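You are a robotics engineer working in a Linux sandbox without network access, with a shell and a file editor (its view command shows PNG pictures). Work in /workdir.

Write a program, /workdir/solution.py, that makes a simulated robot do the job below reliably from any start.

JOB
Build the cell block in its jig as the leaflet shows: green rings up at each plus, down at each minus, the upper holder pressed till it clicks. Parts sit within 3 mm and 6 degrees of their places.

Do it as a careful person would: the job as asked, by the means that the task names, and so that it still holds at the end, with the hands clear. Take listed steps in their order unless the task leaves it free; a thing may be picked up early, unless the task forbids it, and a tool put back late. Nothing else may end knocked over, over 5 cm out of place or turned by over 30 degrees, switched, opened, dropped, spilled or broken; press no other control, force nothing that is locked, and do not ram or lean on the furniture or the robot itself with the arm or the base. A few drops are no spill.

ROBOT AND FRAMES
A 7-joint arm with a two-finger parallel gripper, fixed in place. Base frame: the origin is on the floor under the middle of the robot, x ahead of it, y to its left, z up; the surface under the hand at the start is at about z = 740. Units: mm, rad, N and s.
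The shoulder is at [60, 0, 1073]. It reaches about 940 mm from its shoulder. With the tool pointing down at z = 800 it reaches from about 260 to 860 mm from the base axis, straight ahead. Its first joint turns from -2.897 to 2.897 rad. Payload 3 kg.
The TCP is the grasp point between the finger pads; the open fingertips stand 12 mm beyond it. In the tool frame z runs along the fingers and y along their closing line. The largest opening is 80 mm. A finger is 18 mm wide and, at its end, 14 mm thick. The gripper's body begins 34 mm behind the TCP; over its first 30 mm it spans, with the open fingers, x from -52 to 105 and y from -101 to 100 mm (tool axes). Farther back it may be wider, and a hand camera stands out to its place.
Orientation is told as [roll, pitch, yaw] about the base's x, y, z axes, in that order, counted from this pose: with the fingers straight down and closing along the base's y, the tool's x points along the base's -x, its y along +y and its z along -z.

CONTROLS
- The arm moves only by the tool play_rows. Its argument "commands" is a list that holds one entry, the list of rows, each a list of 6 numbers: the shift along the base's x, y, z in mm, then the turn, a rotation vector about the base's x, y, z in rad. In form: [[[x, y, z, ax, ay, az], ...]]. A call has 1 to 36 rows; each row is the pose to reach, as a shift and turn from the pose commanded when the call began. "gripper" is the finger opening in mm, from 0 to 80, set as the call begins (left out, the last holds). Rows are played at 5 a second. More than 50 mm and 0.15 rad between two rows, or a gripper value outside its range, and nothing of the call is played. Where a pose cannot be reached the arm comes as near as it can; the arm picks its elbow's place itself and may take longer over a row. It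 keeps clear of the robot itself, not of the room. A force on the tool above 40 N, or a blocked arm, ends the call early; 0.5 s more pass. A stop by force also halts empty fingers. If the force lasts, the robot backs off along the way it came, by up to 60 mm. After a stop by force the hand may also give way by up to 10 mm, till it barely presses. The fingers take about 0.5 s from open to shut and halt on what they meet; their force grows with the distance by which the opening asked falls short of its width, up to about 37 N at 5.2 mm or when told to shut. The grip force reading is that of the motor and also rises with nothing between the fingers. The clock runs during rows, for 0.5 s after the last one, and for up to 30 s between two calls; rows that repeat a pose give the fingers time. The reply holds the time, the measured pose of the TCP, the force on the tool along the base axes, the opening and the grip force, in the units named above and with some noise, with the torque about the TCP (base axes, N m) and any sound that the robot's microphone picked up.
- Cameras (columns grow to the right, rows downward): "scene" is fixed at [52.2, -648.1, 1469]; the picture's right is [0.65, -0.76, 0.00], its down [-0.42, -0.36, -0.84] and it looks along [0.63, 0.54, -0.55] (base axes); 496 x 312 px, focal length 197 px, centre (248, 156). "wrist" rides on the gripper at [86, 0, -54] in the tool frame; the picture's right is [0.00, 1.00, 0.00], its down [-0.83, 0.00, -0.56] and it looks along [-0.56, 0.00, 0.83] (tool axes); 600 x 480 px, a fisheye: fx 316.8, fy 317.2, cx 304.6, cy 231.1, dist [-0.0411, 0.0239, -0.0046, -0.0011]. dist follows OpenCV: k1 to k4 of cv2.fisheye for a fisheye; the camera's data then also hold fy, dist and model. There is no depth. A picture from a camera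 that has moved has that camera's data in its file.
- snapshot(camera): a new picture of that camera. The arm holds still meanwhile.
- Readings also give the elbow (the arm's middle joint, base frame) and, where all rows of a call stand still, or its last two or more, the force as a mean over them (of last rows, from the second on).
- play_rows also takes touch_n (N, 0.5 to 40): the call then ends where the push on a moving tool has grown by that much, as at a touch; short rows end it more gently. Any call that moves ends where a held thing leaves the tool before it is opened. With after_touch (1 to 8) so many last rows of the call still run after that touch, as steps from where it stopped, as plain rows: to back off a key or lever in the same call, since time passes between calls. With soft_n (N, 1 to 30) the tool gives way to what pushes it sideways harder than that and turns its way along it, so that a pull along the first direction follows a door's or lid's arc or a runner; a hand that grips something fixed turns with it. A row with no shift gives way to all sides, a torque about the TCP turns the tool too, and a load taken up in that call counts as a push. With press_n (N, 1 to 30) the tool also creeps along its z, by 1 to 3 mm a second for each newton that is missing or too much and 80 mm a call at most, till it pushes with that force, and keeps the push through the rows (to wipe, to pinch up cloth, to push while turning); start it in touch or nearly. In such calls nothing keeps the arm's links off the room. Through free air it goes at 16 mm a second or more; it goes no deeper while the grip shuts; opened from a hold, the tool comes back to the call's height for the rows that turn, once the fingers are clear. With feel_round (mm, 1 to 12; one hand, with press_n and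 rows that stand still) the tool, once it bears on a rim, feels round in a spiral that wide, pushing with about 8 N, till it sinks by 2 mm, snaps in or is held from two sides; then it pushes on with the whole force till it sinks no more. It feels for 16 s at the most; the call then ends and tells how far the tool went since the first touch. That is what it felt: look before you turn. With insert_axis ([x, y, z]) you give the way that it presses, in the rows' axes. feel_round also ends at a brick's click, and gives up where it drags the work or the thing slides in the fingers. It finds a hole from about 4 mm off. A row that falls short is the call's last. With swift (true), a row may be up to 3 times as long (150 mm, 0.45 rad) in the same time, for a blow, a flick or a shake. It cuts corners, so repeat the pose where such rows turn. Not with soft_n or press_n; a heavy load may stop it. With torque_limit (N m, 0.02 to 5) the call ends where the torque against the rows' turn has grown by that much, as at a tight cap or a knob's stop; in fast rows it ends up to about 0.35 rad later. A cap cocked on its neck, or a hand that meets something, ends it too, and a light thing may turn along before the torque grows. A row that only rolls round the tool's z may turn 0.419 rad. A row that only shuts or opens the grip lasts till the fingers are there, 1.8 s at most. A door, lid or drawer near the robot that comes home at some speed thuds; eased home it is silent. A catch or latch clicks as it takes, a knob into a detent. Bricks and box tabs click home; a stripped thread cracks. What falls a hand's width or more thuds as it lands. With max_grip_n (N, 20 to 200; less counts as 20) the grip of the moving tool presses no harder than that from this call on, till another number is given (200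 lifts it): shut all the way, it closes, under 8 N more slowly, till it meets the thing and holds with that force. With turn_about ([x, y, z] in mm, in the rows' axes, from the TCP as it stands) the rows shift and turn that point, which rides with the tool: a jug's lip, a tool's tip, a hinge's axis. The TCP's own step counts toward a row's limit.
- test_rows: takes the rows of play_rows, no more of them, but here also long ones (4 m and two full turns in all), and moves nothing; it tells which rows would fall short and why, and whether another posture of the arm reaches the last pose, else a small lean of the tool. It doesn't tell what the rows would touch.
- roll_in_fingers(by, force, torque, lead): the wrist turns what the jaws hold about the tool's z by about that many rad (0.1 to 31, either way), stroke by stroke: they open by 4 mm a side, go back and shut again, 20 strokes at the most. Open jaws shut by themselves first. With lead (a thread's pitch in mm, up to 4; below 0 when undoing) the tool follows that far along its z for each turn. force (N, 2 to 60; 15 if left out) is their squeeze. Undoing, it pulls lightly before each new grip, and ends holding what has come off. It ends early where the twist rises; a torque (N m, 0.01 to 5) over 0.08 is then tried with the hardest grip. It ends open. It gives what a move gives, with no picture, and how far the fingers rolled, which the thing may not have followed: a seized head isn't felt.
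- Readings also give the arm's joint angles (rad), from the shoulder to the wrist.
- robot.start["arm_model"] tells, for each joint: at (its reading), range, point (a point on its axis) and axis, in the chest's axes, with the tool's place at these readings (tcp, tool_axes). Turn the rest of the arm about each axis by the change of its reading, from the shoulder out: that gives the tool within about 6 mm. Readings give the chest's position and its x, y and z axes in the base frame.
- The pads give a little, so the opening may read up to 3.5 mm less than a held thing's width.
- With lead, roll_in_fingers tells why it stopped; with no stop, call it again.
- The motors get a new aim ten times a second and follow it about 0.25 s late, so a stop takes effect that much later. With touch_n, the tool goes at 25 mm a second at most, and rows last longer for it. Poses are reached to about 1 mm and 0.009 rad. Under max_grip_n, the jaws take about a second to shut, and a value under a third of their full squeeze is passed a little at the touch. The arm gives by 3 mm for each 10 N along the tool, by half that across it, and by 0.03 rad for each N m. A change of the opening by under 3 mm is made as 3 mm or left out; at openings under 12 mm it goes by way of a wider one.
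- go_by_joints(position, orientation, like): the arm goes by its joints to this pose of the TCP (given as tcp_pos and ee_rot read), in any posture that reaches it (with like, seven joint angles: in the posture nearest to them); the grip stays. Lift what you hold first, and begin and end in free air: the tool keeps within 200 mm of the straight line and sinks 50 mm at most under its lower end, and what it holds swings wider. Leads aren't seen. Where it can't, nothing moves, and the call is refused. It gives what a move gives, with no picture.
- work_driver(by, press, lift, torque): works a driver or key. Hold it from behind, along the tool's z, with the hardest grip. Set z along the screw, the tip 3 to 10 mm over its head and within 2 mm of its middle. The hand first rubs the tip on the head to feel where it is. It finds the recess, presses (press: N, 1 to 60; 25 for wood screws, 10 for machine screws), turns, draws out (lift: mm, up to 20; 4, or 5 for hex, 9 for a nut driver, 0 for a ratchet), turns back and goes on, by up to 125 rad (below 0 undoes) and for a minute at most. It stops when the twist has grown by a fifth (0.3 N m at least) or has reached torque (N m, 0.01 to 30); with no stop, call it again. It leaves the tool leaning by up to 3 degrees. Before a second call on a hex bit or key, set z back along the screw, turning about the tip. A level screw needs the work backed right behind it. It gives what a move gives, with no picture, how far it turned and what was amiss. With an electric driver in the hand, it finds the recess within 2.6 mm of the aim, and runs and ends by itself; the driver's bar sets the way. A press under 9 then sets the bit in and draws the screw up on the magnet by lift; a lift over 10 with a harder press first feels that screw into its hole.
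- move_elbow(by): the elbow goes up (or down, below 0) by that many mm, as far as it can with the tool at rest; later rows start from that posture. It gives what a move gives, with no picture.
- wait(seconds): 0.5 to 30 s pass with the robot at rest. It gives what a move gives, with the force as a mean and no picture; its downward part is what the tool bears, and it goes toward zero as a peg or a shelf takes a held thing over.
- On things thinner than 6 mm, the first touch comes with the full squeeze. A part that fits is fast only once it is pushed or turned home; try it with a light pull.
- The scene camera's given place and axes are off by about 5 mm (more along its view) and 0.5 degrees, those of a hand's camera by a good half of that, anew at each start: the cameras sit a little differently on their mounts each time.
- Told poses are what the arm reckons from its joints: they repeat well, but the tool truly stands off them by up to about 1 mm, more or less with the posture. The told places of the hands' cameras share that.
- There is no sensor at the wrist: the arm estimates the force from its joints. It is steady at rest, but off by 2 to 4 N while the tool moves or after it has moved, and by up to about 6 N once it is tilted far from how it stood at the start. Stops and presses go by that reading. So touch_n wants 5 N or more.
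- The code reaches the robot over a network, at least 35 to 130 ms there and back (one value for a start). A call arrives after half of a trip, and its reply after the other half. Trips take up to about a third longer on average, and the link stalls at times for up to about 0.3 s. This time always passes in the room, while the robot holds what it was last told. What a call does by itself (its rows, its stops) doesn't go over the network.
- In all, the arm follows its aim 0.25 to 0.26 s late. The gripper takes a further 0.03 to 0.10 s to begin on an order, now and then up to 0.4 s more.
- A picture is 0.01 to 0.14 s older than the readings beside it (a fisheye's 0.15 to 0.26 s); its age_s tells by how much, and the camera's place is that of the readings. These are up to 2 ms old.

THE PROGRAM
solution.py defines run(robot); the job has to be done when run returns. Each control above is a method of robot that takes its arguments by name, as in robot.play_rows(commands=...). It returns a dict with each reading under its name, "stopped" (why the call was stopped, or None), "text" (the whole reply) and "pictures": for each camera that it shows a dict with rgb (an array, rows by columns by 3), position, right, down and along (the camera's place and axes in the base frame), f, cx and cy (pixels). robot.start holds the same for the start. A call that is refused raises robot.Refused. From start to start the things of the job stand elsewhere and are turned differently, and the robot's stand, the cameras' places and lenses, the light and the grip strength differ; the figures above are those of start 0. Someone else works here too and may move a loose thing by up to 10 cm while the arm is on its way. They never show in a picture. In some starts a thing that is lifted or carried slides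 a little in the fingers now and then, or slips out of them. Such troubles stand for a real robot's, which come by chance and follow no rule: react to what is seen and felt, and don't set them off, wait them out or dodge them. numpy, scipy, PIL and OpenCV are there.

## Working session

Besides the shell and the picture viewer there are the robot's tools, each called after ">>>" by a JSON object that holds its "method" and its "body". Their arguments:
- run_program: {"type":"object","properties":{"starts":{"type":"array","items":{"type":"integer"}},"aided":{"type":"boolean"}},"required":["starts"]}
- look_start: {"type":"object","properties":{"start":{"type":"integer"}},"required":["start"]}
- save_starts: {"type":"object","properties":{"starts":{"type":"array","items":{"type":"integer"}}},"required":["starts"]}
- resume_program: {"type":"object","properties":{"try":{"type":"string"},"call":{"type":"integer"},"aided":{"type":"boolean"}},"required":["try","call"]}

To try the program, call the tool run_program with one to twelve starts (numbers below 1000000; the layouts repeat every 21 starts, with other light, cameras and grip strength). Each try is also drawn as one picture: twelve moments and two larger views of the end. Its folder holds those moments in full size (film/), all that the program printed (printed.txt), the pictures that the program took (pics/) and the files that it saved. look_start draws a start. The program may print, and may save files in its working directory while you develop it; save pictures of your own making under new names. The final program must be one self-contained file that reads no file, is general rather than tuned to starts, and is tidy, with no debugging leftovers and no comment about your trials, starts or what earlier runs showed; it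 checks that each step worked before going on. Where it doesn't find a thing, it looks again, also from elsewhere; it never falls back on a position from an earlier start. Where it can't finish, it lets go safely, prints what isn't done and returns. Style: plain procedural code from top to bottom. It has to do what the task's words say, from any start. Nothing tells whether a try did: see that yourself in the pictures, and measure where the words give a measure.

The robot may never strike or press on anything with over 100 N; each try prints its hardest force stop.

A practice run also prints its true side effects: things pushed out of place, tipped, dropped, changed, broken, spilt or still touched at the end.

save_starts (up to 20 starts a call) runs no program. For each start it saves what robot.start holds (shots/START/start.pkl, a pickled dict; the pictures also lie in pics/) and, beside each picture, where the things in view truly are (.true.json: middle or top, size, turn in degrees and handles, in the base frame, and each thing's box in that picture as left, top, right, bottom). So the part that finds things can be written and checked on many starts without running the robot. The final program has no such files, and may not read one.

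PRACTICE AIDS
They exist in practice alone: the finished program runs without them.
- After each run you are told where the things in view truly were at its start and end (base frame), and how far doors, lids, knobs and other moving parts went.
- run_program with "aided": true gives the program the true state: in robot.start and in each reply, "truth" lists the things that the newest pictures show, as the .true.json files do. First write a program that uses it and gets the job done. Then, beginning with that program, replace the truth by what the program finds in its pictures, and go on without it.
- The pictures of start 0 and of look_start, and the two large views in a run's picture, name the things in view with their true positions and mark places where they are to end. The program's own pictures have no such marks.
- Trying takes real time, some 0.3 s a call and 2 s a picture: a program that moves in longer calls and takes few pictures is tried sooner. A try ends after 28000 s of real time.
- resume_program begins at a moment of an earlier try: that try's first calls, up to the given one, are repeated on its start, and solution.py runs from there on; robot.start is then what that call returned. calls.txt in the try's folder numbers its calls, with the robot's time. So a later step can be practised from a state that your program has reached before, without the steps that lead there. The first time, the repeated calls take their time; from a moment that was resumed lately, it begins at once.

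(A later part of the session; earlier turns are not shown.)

View /workdir/dev/m0.png

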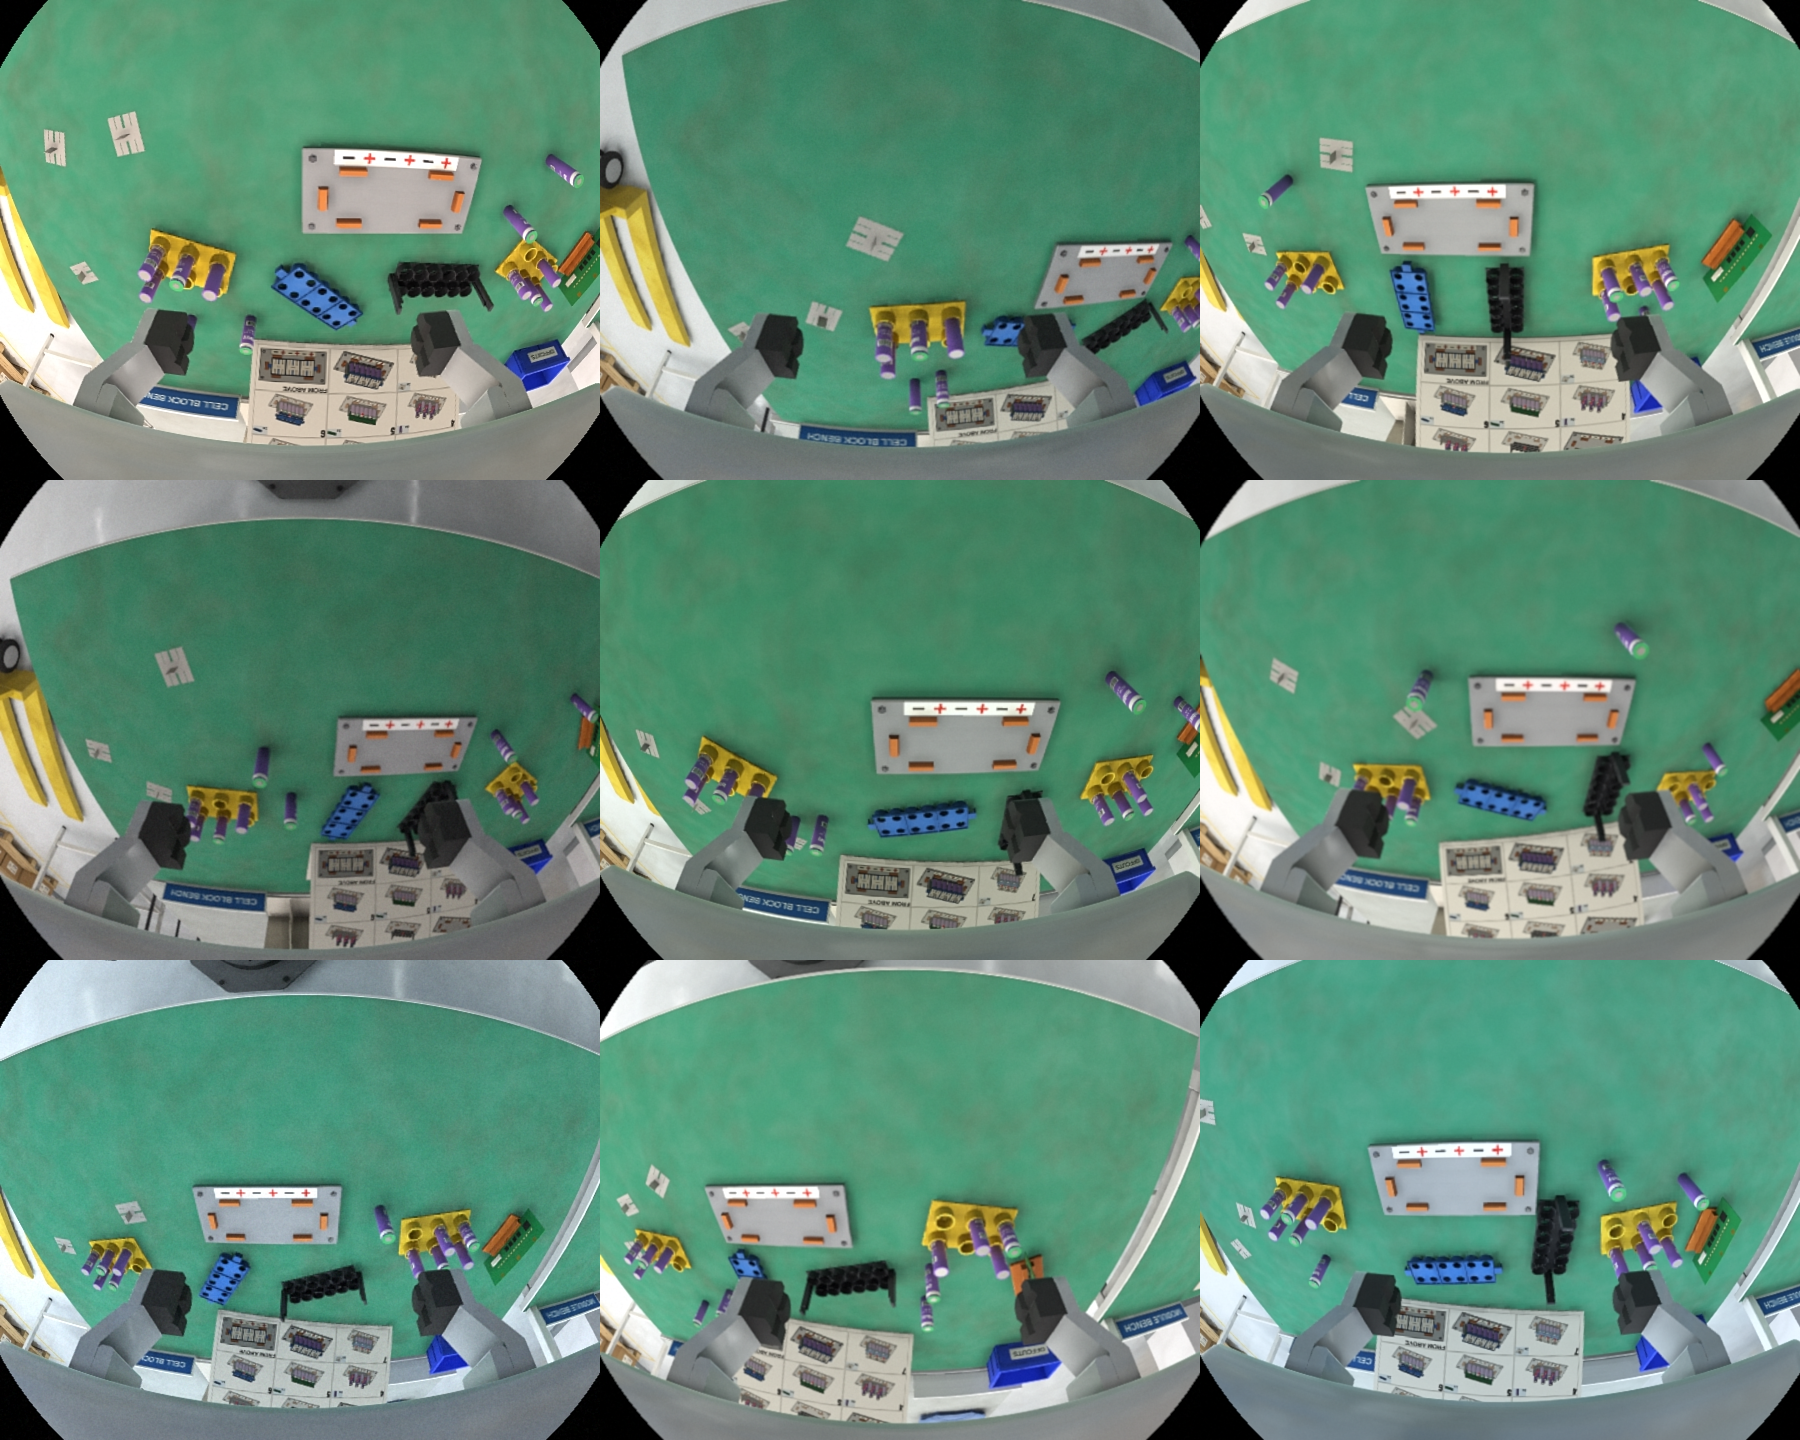

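View /workdir/dev/m1.png

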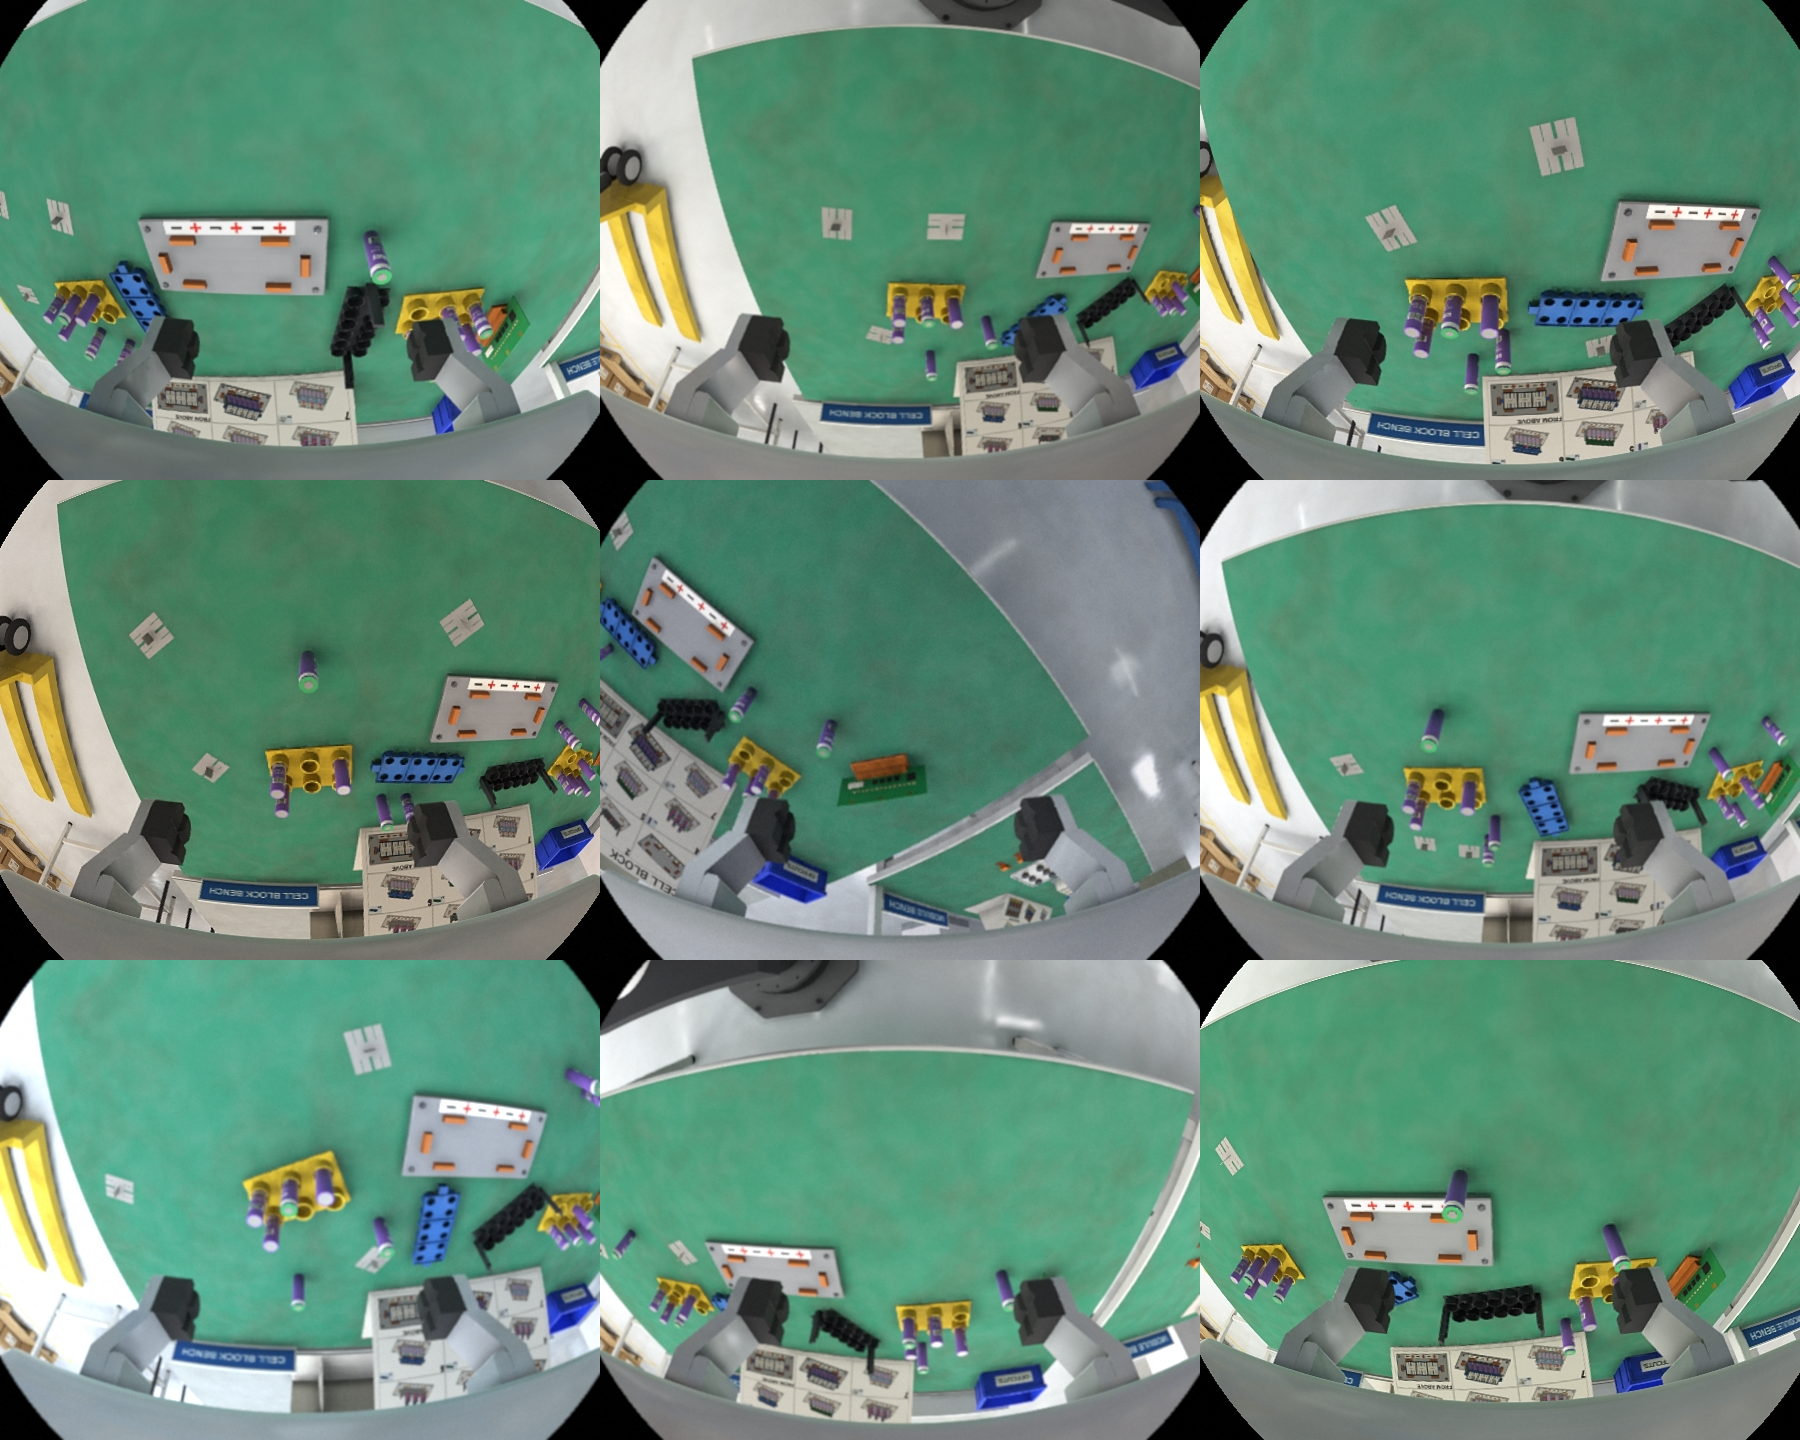

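```bash
cd /workdir; cat > dev/lib.py <<'EOF'
import numpy as np, cv2, json, pickle, time
from scipy.spatial.transform import Rotation as Rot
R0 = np.diag([-1.0, 1.0, -1.0])
def rpy2R(r):
    return Rot.from_euler('xyz', r).as_matrix() @ R0
def R2rpy(R):
    return Rot.from_matrix(R @ R0.T).as_euler('xyz')
def cam_axes(p):
    return np.array([p['right'], p['down'], p['along']], float)
def project(p, X):
    X = np.asarray(X, float)
    c = (X - np.array(p['position'])) @ cam_axes(p).T
    if 'dist' not in p:
        return np.stack([p['cx'] + p['f'] * c[..., 0] / c[..., 2], p['cy'] + p['f'] * c[..., 1] / c[..., 2]], -1)
    r = np.hypot(c[..., 0], c[..., 1]) + 1e-9
    t = np.arctan2(r, c[..., 2]); k = p['dist']; t2 = t * t
    d = t * (1 + t2 * (k[0] + t2 * (k[1] + t2 * (k[2] + t2 * k[3]))))
    return np.stack([p['cx'] + p['f'] * d * c[..., 0] / r, p['cy'] + p['fy'] * d * c[..., 1] / r], -1)
def rays(p, uv):
    uv = np.asarray(uv, float)
    x = (uv[..., 0] - p['cx']) / p['f']; y = (uv[..., 1] - p['cy']) / p.get('fy', p['f'])
    if 'dist' not in p:
        c = np.stack([x, y, np.ones_like(x)], -1)
    else:
        d = np.hypot(x, y) + 1e-12; t = d.copy(); k = p['dist']
        for _ in range(10):
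            t2 = t * t
            t = d / (1 + t2 * (k[0] + t2 * (k[1] + t2 * (k[2] + t2 * k[3]))))
        c = np.stack([np.sin(t) * x / d, np.sin(t) * y / d, np.cos(t)], -1)
    w = c @ cam_axes(p)
    return w / np.linalg.norm(w, axis=-1, keepdims=True)
def on_plane(p, uv, z):
    d = rays(p, uv); o = np.array(p['position'])
    return o + d * ((z - o[2]) / d[..., 2:3])
def loadpic(path):
    p = json.load(open(path.replace('.png', '.json')))
    p['rgb'] = cv2.imread(path)[..., ::-1].copy()
    return p
def warp(p, origin, ex, ey, w, h, s):
    u, v = np.meshgrid(np.arange(w), np.arange(h))
    X = np.array(origin, float) + (u[..., None] - w / 2) / s * np.array(ex) + (v[..., None] - h / 2) / s * np.array(ey)
    m = project(p, X).astype(np.float32)
    return cv2.remap(p['rgb'], m[..., 0], m[..., 1], cv2.INTER_CUBIC)
EOF
cat > dev/mv.py <<'EOF'
S = {}
def note(r):
    S['r'] = r
    S['p'] = np.array(r['tcp_pos'], float); S['R'] = rpy2R(r['ee_rot'])
def init(robot):
    S['robot'] = robot; note(robot.start); S['cp'] = S['p'].copy(); S['cR'] = S['R'].copy()
def go(p, R=None, step=45, rstep=0.14, hold=0, **kw):
    p = np.array(p, float); R = S['cR'] if R is None else R
    while True:
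        d = p - S['cp']; rv = Rot.from_matrix(R @ S['cR'].T).as_rotvec()
        n = max(1, int(np.ceil(np.linalg.norm(d) / step)), int(np.ceil(np.linalg.norm(rv) / rstep)))
        m = min(n, 36 - hold)
        rows = [list(d * i / n) + list(rv * i / n) for i in range(1, m + 1)]
        rows += [rows[-1]] * hold
        r = S['robot'].play_rows(commands=[[[float(x) for x in w] for w in rows]], **kw)
        note(r)
        if r['stopped']:
            print('STOP', r['text']); S['cp'] = S['p'].copy(); S['cR'] = S['R'].copy(); return r
        S['cp'] = S['cp'] + d * m / n; S['cR'] = Rot.from_rotvec(rv * m / n).as_matrix() @ S['cR']
        if m == n: return r
def snap():
    return S['robot'].snapshot(camera='wrist')['pictures']['wrist']
def ori(yaw=0, pitch=0, roll=0):
    return rpy2R(np.radians([roll, pitch, yaw]))
EOF
python3 -c "
import sys; sys.path.insert(0,'dev')
from lib import *
p=loadpic('shots/0/pics/000_wrist.png')
print(on_plane(p,[[195,368],[328,383],[125,238],[270,240],[272,301],[143,295],[205,333],[440,410]],740))
"
cat > dev/ex1.py <<'EOF'
def run(robot):
    init(robot)
    r = go([600,200,1050], ori(0,0)); print(r['text']); print(r.keys(), r['pictures'].keys()); snap()
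    r = go([760,200,1050], ori(0,-25)); print(r['text']); snap()
    for y in (100,200,300):
        for z in (1050,960):
            r = go([830,y,z], ori(0,-40)); print(r['tcp_pos']); snap()
    r = go([700,200,1050], ori(0,0))
    for x,y in ((640,140),(750,90),(750,282),(760,430),(700,-150),(550,-166),(700,600)):
        go([x,y,950], ori(0,0)); snap()
        go([x,y,880], ori(0,0)); snap()
        r=go([x,y,950], ori(0,0))
    print(r['text'])
EOF
cat dev/lib.py dev/mv.py dev/ex1.py > solution.py
```

```text
[[ 899.86829738   63.43093856  740.        ]
 [ 944.25879712  365.27769549  740.        ]
 [ 538.26789286   32.93796618  740.        ]
 [ 539.93189028  264.014743    740.        ]
 [ 661.65069707  258.86257819  740.        ]
 [ 663.21809052   22.81821143  740.        ]
 [ 758.76510659  122.64886093  740.        ]
 [1204.70995852  738.15081718  740.        ]]
```

>>> {"method": "run_program", "body": {"starts": [0], "aided": true}}

```text
start 0: the program ran to its end; ended at 47 s after 52 calls; force stops 0; side effects: none; picture: runs/003_start0/film.png
truly, at the start (base frame, mm): black lower holder middle [749.0, 282.0, 776.0], turned 16.0 degrees; green sensing board middle [703.0, 608.0, 781.0], turned -15.0 degrees; banded cell middle [726.0, -148.0, 781.0], turned 20.0 degrees; banded cell middle [644.0, -8.0, 775.0], turned 143.0 degrees; banded cell middle [726.0, -194.0, 781.0], turned 114.0 degrees; banded cell middle [680.0, -194.0, 781.0], turned 67.0 degrees; banded cell middle [833.0, 10.0, 775.0], turned -86.0 degrees; banded cell middle [572.0, 315.0, 775.0], turned -113.0 degrees; banded cell middle [680.0, -102.0, 781.0], turned -121.0 degrees; banded cell middle [789.0, 387.0, 781.0], turned -152.0 degrees; banded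 cell middle [776.0, 431.0, 781.0], turned 114.0 degrees; banded cell middle [654.0, 520.0, 775.0], turned -4.0 degrees; banded cell middle [732.0, 418.0, 781.0], turned 67.0 degrees; banded cell middle [763.0, 475.0, 781.0], turned 20.0 degrees; tabbed nickel plate middle [602.0, -401.0, 750.0], turned -99.0 degrees; tabbed nickel plate middle [547.0, -166.0, 750.0], turned 130.0 degrees
truly, at the end (base frame, mm): black lower holder middle [749.0, 282.0, 776.0], turned 16.0 degrees; green sensing board middle [703.0, 608.0, 781.0], turned -15.0 degrees; banded cell middle [726.0, -148.0, 781.0], turned 20.0 degrees; banded cell middle [644.0, -8.0, 775.0], turned 143.0 degrees; banded cell middle [726.0, -194.0, 781.0], turned 114.0 degrees; banded cell middle [680.0, -194.0, 781.0], turned 67.0 degrees; banded cell middle [833.0, 10.0, 775.0], turned -86.0 degrees; banded cell middle [572.0, 315.0, 775.0], turned -113.0 degrees; banded cell middle [680.0, -102.0, 781.0], turned -121.0 degrees; banded cell middle [789.0, 387.0, 781.0], turned -152.0 degrees; banded cell middle [776.0, 431.0, 781.0], turned 114.0 degrees; banded cell middle [654.0, 520.0, 775.0], turned -4.0 degrees; banded cell middle [732.0, 418.0, 781.0], turned 67.0 degrees; banded cell middle [763.0, 475.0, 781.0], turned 20.0 degrees; tabbed nickel plate middle [602.0, -401.0, 750.0], turned -99.0 degrees; tabbed nickel plate middle [547.0, -166.0, 750.0], turned 130.0 degrees
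t: 1.9
tcp_pos: [600.0, 199.7, 1049.5]
ee_rot: [0.0, 0.001, 0.0]
contact_force: [0.9, -1.0, -0.4]
torque: [-0.01, 0.04, -0.15]
opening: 80.1
gripper_force: 0.0
joint angles: [0.555, 0.105, -0.208, 1.995, 0.026, 1.045, 0.337]
elbow: [165.0, 45.1, 1378.8]
joints allow a turn about the tool's z of: [1.745, -4.014]
chest position: [0.0, -0.1, 1073.0]
chest axes: [[1.0, -0.0001, 0.0], [0.0001, 1.0, 0.0], [0.0, 0.0, 1.0]]
dict_keys(['stopped', 'text', 't', 'tcp_pos', 'ee_rot', 'contact_force', 'torque', 'opening', 'gripper_force', 'joint angles', 'elbow', "joints allow a turn about the tool's z of", 'chest position', 'chest axes', 'truth', 'pictures']) dict_keys([])
t: 3.5
tcp_pos: [759.9, 200.8, 1049.8]
ee_rot: [0.002, -0.435, 0.0]
contact_force: [0.1, -0.4, 1.6]
torque: [0.05, -0.1, -0.01]
opening: 80.1
gripper_force: 0.0
joint angles: [0.504, 0.391, -0.236, 1.745, -0.063, 0.6, 0.349]
elbow: [240.1, 76.8, 1335.0]
joints allow a turn about the tool's z of: [2.269, -4.363]
chest position: [0.0, -0.1, 1073.0]
chest axes: [[1.0, 0.0, 0.0], [0.0, 1.0, 0.0], [0.0, 0.0, 1.0]]
[830.1, 99.0, 1050.0]
[830.1, 99.7, 961.0]
[830.4, 199.3, 1050.3]
[830.1, 199.0, 959.8]
[830.2, 299.3, 1049.4]
[830.4, 300.2, 959.5]
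t: 46.5
tcp_pos: [684.4, 504.0, 950.0]
ee_rot: [0.0, 0.0, 0.0]
contact_force: [1.3, -1.1, -0.7]
torque: [0.17, 0.13, -0.11]
opening: 80.1
gripper_force: 0.1
joint angles: [0.681, 1.168, -0.005, 0.522, 0.005, 1.45, 0.677]
elbow: [311.0, 203.0, 1120.9]
joints allow a turn about the tool's z of: [1.396, -4.363]
chest position: [-0.2, -0.1, 1073.0]
chest axes: [[1.0, 0.0, 0.0001], [0.0, 1.0, 0.0], [-0.0001, 0.0, 1.0]]
```

```bash
cd /workdir; ls runs/003_start0 runs/003_start0/pics; head -70 runs/003_start0/calls.txt | cut -c1-200
```

```text
runs/003_start0:
calls.txt
film
film.png
pics
printed.txt
solution.py

runs/003_start0/pics:
000_scene.json
000_scene.png
000_wrist.json
000_wrist.png
002_wrist.json
002_wrist.png
004_wrist.json
004_wrist.png
006_wrist.json
006_wrist.png
009_wrist.json
009_wrist.png
011_wrist.json
011_wrist.png
013_wrist.json
013_wrist.png
016_wrist.json
016_wrist.png
018_wrist.json
018_wrist.png
021_wrist.json
021_wrist.png
024_wrist.json
024_wrist.png
027_wrist.json
027_wrist.png
029_wrist.json
029_wrist.png
033_wrist.json
033_wrist.png
035_wrist.json
035_wrist.png
039_wrist.json
039_wrist.png
041_wrist.json
041_wrist.png
045_wrist.json
045_wrist.png
047_wrist.json
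047_wrist.png
050_wrist.json
050_wrist.png
052_wrist.json
052_wrist.png
056_wrist.json
056_wrist.png
059_wrist.json
059_wrist.png
1 1.9 s play_rows
2 2.0 s snapshot
3 3.5 s play_rows
4 3.6 s snapshot
5 4.9 s play_rows
6 5.0 s snapshot
7 6.0 s play_rows
8 6.0 s snapshot
9 8.0 s play_rows
10 8.1 s snapshot
11 9.8 s play_rows
12 9.9 s snapshot
13 11.1 s play_rows
14 11.2 s snapshot
15 12.3 s play_rows
16 12.4 s snapshot
17 14.0 s play_rows
18 15.2 s play_rows
19 15.3 s snapshot
20 16.2 s play_rows
21 16.3 s snapshot
22 17.3 s play_rows
23 19.3 s play_rows
24 19.4 s snapshot
25 20.5 s play_rows
26 20.6 s snapshot
27 22.3 s play_rows
28 23.9 s play_rows
29 24.0 s snapshot
30 25.1 s play_rows
31 25.2 s snapshot
32 26.2 s play_rows
33 27.8 s play_rows
34 27.9 s snapshot
35 29.2 s play_rows
36 29.2 s snapshot
37 30.4 s play_rows
38 33.8 s play_rows
39 33.9 s snapshot
40 34.9 s play_rows
41 34.9 s snapshot
42 35.9 s play_rows
43 37.5 s play_rows
44 37.5 s snapshot
45 38.5 s play_rows
46 38.6 s snapshot
47 39.6 s play_rows
48 44.0 s play_rows
49 44.1 s snapshot
50 45.1 s play_rows
51 45.2 s snapshot
52 46.5 s play_rows
```

```bash
cd /workdir; cat > dev/mont.py <<'EOF'
import sys,cv2,numpy as np
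out=sys.argv[1]; cols=int(sys.argv[2]); sc=float(sys.argv[3]); fs=sys.argv[4:]
ims=[]
for f in fs:
    im=cv2.resize(cv2.imread(f),None,fx=sc,fy=sc,interpolation=cv2.INTER_CUBIC)
    cv2.putText(im,f.split('/')[-1],(5,18),0,0.6,(0,0,255),2); ims.append(im)
while len(ims)%cols: ims.append(np.zeros_like(ims[0]))
cv2.imwrite(out,np.vstack([np.hstack(ims[i:i+cols]) for i in range(0,len(ims),cols)]))
EOF
cd runs/003_start0/pics; python3 ../../../dev/mont.py ../../../dev/a.png 3 1 004_wrist.png 006_wrist.png 009_wrist.png 011_wrist.png 013_wrist.png 016_wrist.png
```

```text
(no output)
```

View /workdir/dev/a.png

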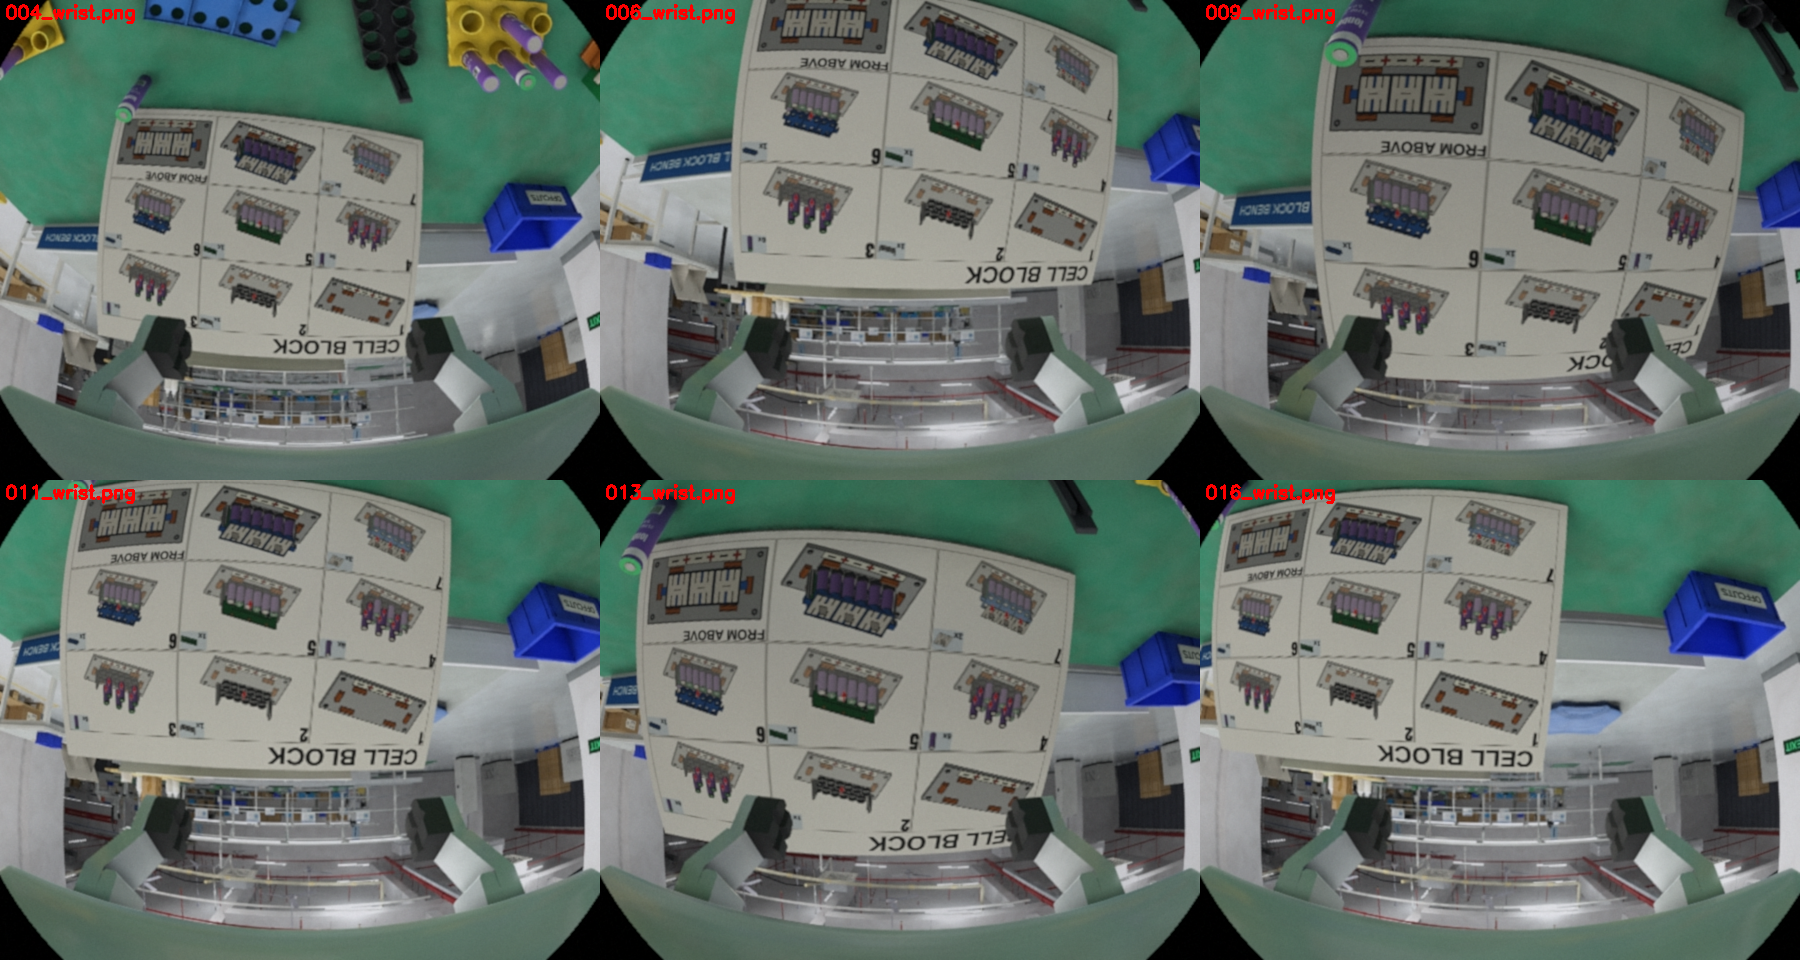

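```bash
cd /workdir; cat >> dev/lib.py <<'EOF'
def tri(ps, uvs):
    A = np.zeros((3, 3)); b = np.zeros(3)
    for p, uv in zip(ps, uvs):
        d = rays(p, uv); M = np.eye(3) - np.outer(d, d); A += M; b += M @ np.array(p['position'])
    return np.linalg.solve(A, b)
EOF
python3 -c "
import sys; sys.path.insert(0,'dev')
from lib import *
P=lambda n: loadpic(f'runs/003_start0/pics/{n:03d}_wrist.png')
print(tri([P(4),P(6),P(11),P(13)],[[423,125],[517,55],[450,37],[475,96]]))
print(tri([P(6),P(11),P(16)],[[490,284],[425,286],[340,289]]))
print(tri([P(6),P(11)],[[138,280],[68,272]]))
print(tri([P(4),P(13)],[[113,110],[42,63]]))
"
cd runs/003_start0/pics; python3 ../../../dev/mont.py ../../../dev/a.png 3 1 021_wrist.png 024_wrist.png 029_wrist.png 035_wrist.png 041_wrist.png 047_wrist.png 052_wrist.png 056_wrist.png 059_wrist.png
```

```text
[931.08143519 362.29037025 749.90089551]
[1085.92413265  340.89690952 1003.39983162]
[1004.39798397  -60.70617569 1005.58005249]
[881.17412764 -71.03887117 724.78519397]
```

View /workdir/dev/a.png

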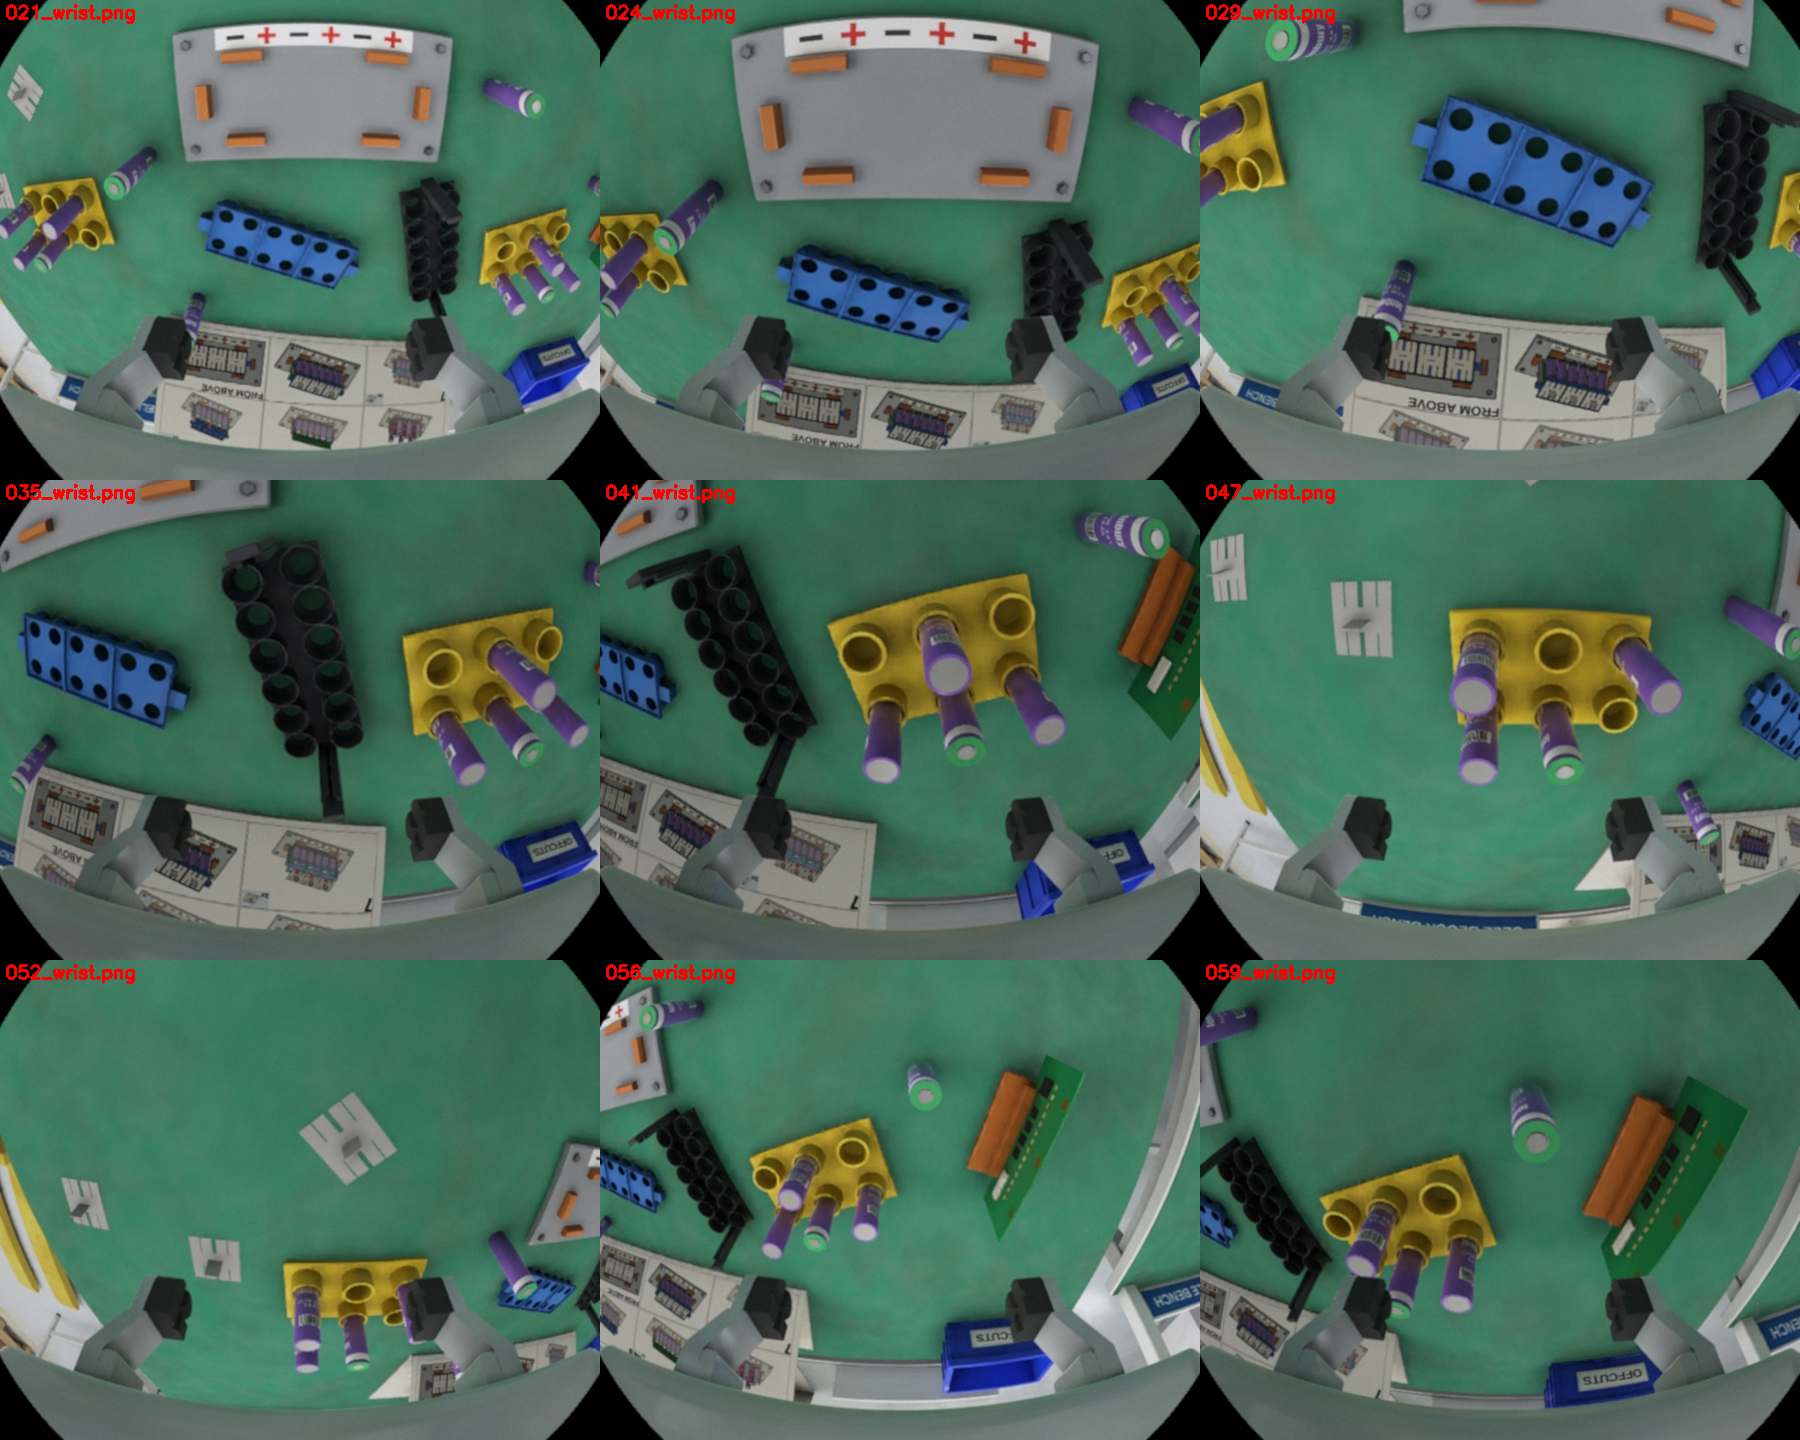

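```bash
cd /workdir; cat > dev/ex1.py <<'EOF'
def run(robot):
    init(robot)
    go([600,200,1050], ori(0,0))
    BL=np.array([931,362,748.]); TL=np.array([1080,338,1004.]); ex=np.array([-0.16,-0.987,0])*415
    n=np.cross(ex,TL-BL); n/=np.linalg.norm(n)
    if n[0]>0: n=-n
    for j,v in enumerate((0.74,0.45,0.17)):
        for u in ((0.17,0.5,0.83) if j%2==0 else (0.83,0.5,0.17)):
            c=BL+(TL-BL)*v+ex*u
            cam=c+n*135+np.array([0,0,[0,0,25][j]])
            R=ori(-9,[-26,-26,-18][j])
            r=go(cam-R@np.array([86,0,-54]),R); print(r['tcp_pos'],r['ee_rot']); snap()
    go([700,0,1000],ori(0,0))
EOF
cat dev/lib.py dev/mv.py dev/ex1.py > solution.py
```

```text
(no output)
```

>>> {"method": "run_program", "body": {"starts": [0]}}

```text
start 0: the program ran to its end; ended at 17 s after 20 calls; force stops 0; side effects: none; picture: runs/004_start0/film.png
truly, at the start (base frame, mm): black lower holder middle [749.0, 282.0, 776.0], turned 16.0 degrees; green sensing board middle [703.0, 608.0, 781.0], turned -15.0 degrees; banded cell middle [726.0, -148.0, 781.0], turned 20.0 degrees; banded cell middle [644.0, -8.0, 775.0], turned 143.0 degrees; banded cell middle [726.0, -194.0, 781.0], turned 114.0 degrees; banded cell middle [680.0, -194.0, 781.0], turned 67.0 degrees; banded cell middle [833.0, 10.0, 775.0], turned -86.0 degrees; banded cell middle [572.0, 315.0, 775.0], turned -113.0 degrees; banded cell middle [680.0, -102.0, 781.0], turned -121.0 degrees; banded cell middle [789.0, 387.0, 781.0], turned -152.0 degrees; banded cell middle [776.0, 431.0, 781.0], turned 114.0 degrees; banded cell middle [654.0, 520.0, 775.0], turned -4.0 degrees; banded cell middle [732.0, 418.0, 781.0], turned 67.0 degrees; banded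 cell middle [763.0, 475.0, 781.0], turned 20.0 degrees; tabbed nickel plate middle [602.0, -401.0, 750.0], turned -99.0 degrees; tabbed nickel plate middle [547.0, -166.0, 750.0], turned 130.0 degrees
truly, at the end (base frame, mm): black lower holder middle [749.0, 282.0, 776.0], turned 16.0 degrees; green sensing board middle [703.0, 608.0, 781.0], turned -15.0 degrees; banded cell middle [726.0, -148.0, 781.0], turned 20.0 degrees; banded cell middle [644.0, -8.0, 775.0], turned 143.0 degrees; banded cell middle [726.0, -194.0, 781.0], turned 114.0 degrees; banded cell middle [680.0, -194.0, 781.0], turned 67.0 degrees; banded cell middle [833.0, 10.0, 775.0], turned -86.0 degrees; banded cell middle [572.0, 315.0, 775.0], turned -113.0 degrees; banded cell middle [680.0, -102.0, 781.0], turned -121.0 degrees; banded cell middle [789.0, 387.0, 781.0], turned -152.0 degrees; banded cell middle [776.0, 431.0, 781.0], turned 114.0 degrees; banded cell middle [654.0, 520.0, 775.0], turned -4.0 degrees; banded cell middle [732.0, 418.0, 781.0], turned 67.0 degrees; banded cell middle [763.0, 475.0, 781.0], turned 20.0 degrees; tabbed nickel plate middle [602.0, -401.0, 750.0], turned -99.0 degrees; tabbed nickel plate middle [547.0, -166.0, 750.0], turned 130.0 degrees
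[871.7, 251.4, 1013.4] [-0.011, -0.3, -0.101]
[849.7, 115.2, 1013.9] [-0.009, -0.299, -0.101]
[828.1, -19.0, 1013.4] [-0.007, -0.298, -0.1]
[785.5, -12.8, 939.6] [-0.009, -0.302, -0.1]
[807.0, 122.4, 939.7] [-0.012, -0.299, -0.101]
[829.0, 257.0, 939.7] [-0.012, -0.299, -0.101]
[784.9, 264.7, 879.5] [0.0, -0.161, -0.105]
[762.4, 130.0, 878.9] [0.002, -0.161, -0.103]
[741.1, -5.2, 879.6] [0.002, -0.161, -0.103]
```

```bash
cd /workdir; ls runs/004_start0/pics/*wrist.png; python3 -c "
import sys,glob; sys.path.insert(0,'dev')
from lib import *
fs=sorted(glob.glob('runs/004_start0/pics/*wrist.png'))[1:]
BL=np.array([931,362,748.]); TL=np.array([1080,338,1004.]); ex=np.array([-0.16,-0.987,0])*415
ey=BL-TL; ey=ey-ex*(ey@ex)/(ex@ex); ey/=np.linalg.norm(ey)
ims=[]
for k,f in enumerate(fs):
    p=loadpic(f)
    j,i=divmod(k,3); v=(0.74,0.45,0.17)[j]; u=((0.17,0.5,0.83) if j%2==0 else (0.83,0.5,0.17))[i]
    c=BL+(TL-BL)*v+ex*u
    ims.append(warp(p,c,ex/415,ey,600,420,4)[...,::-1])
ims[3],ims[5]=ims[5],ims[3]
cv2.imwrite('dev/a.png',np.vstack([np.hstack(ims[i*3:i*3+3]) for i in range(3)]))
"
```

```text
runs/004_start0/pics/000_wrist.png
runs/004_start0/pics/003_wrist.png
runs/004_start0/pics/006_wrist.png
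runs/004_start0/pics/008_wrist.png
runs/004_start0/pics/010_wrist.png
runs/004_start0/pics/012_wrist.png
runs/004_start0/pics/015_wrist.png
runs/004_start0/pics/017_wrist.png
runs/004_start0/pics/019_wrist.png
runs/004_start0/pics/021_wrist.png
```

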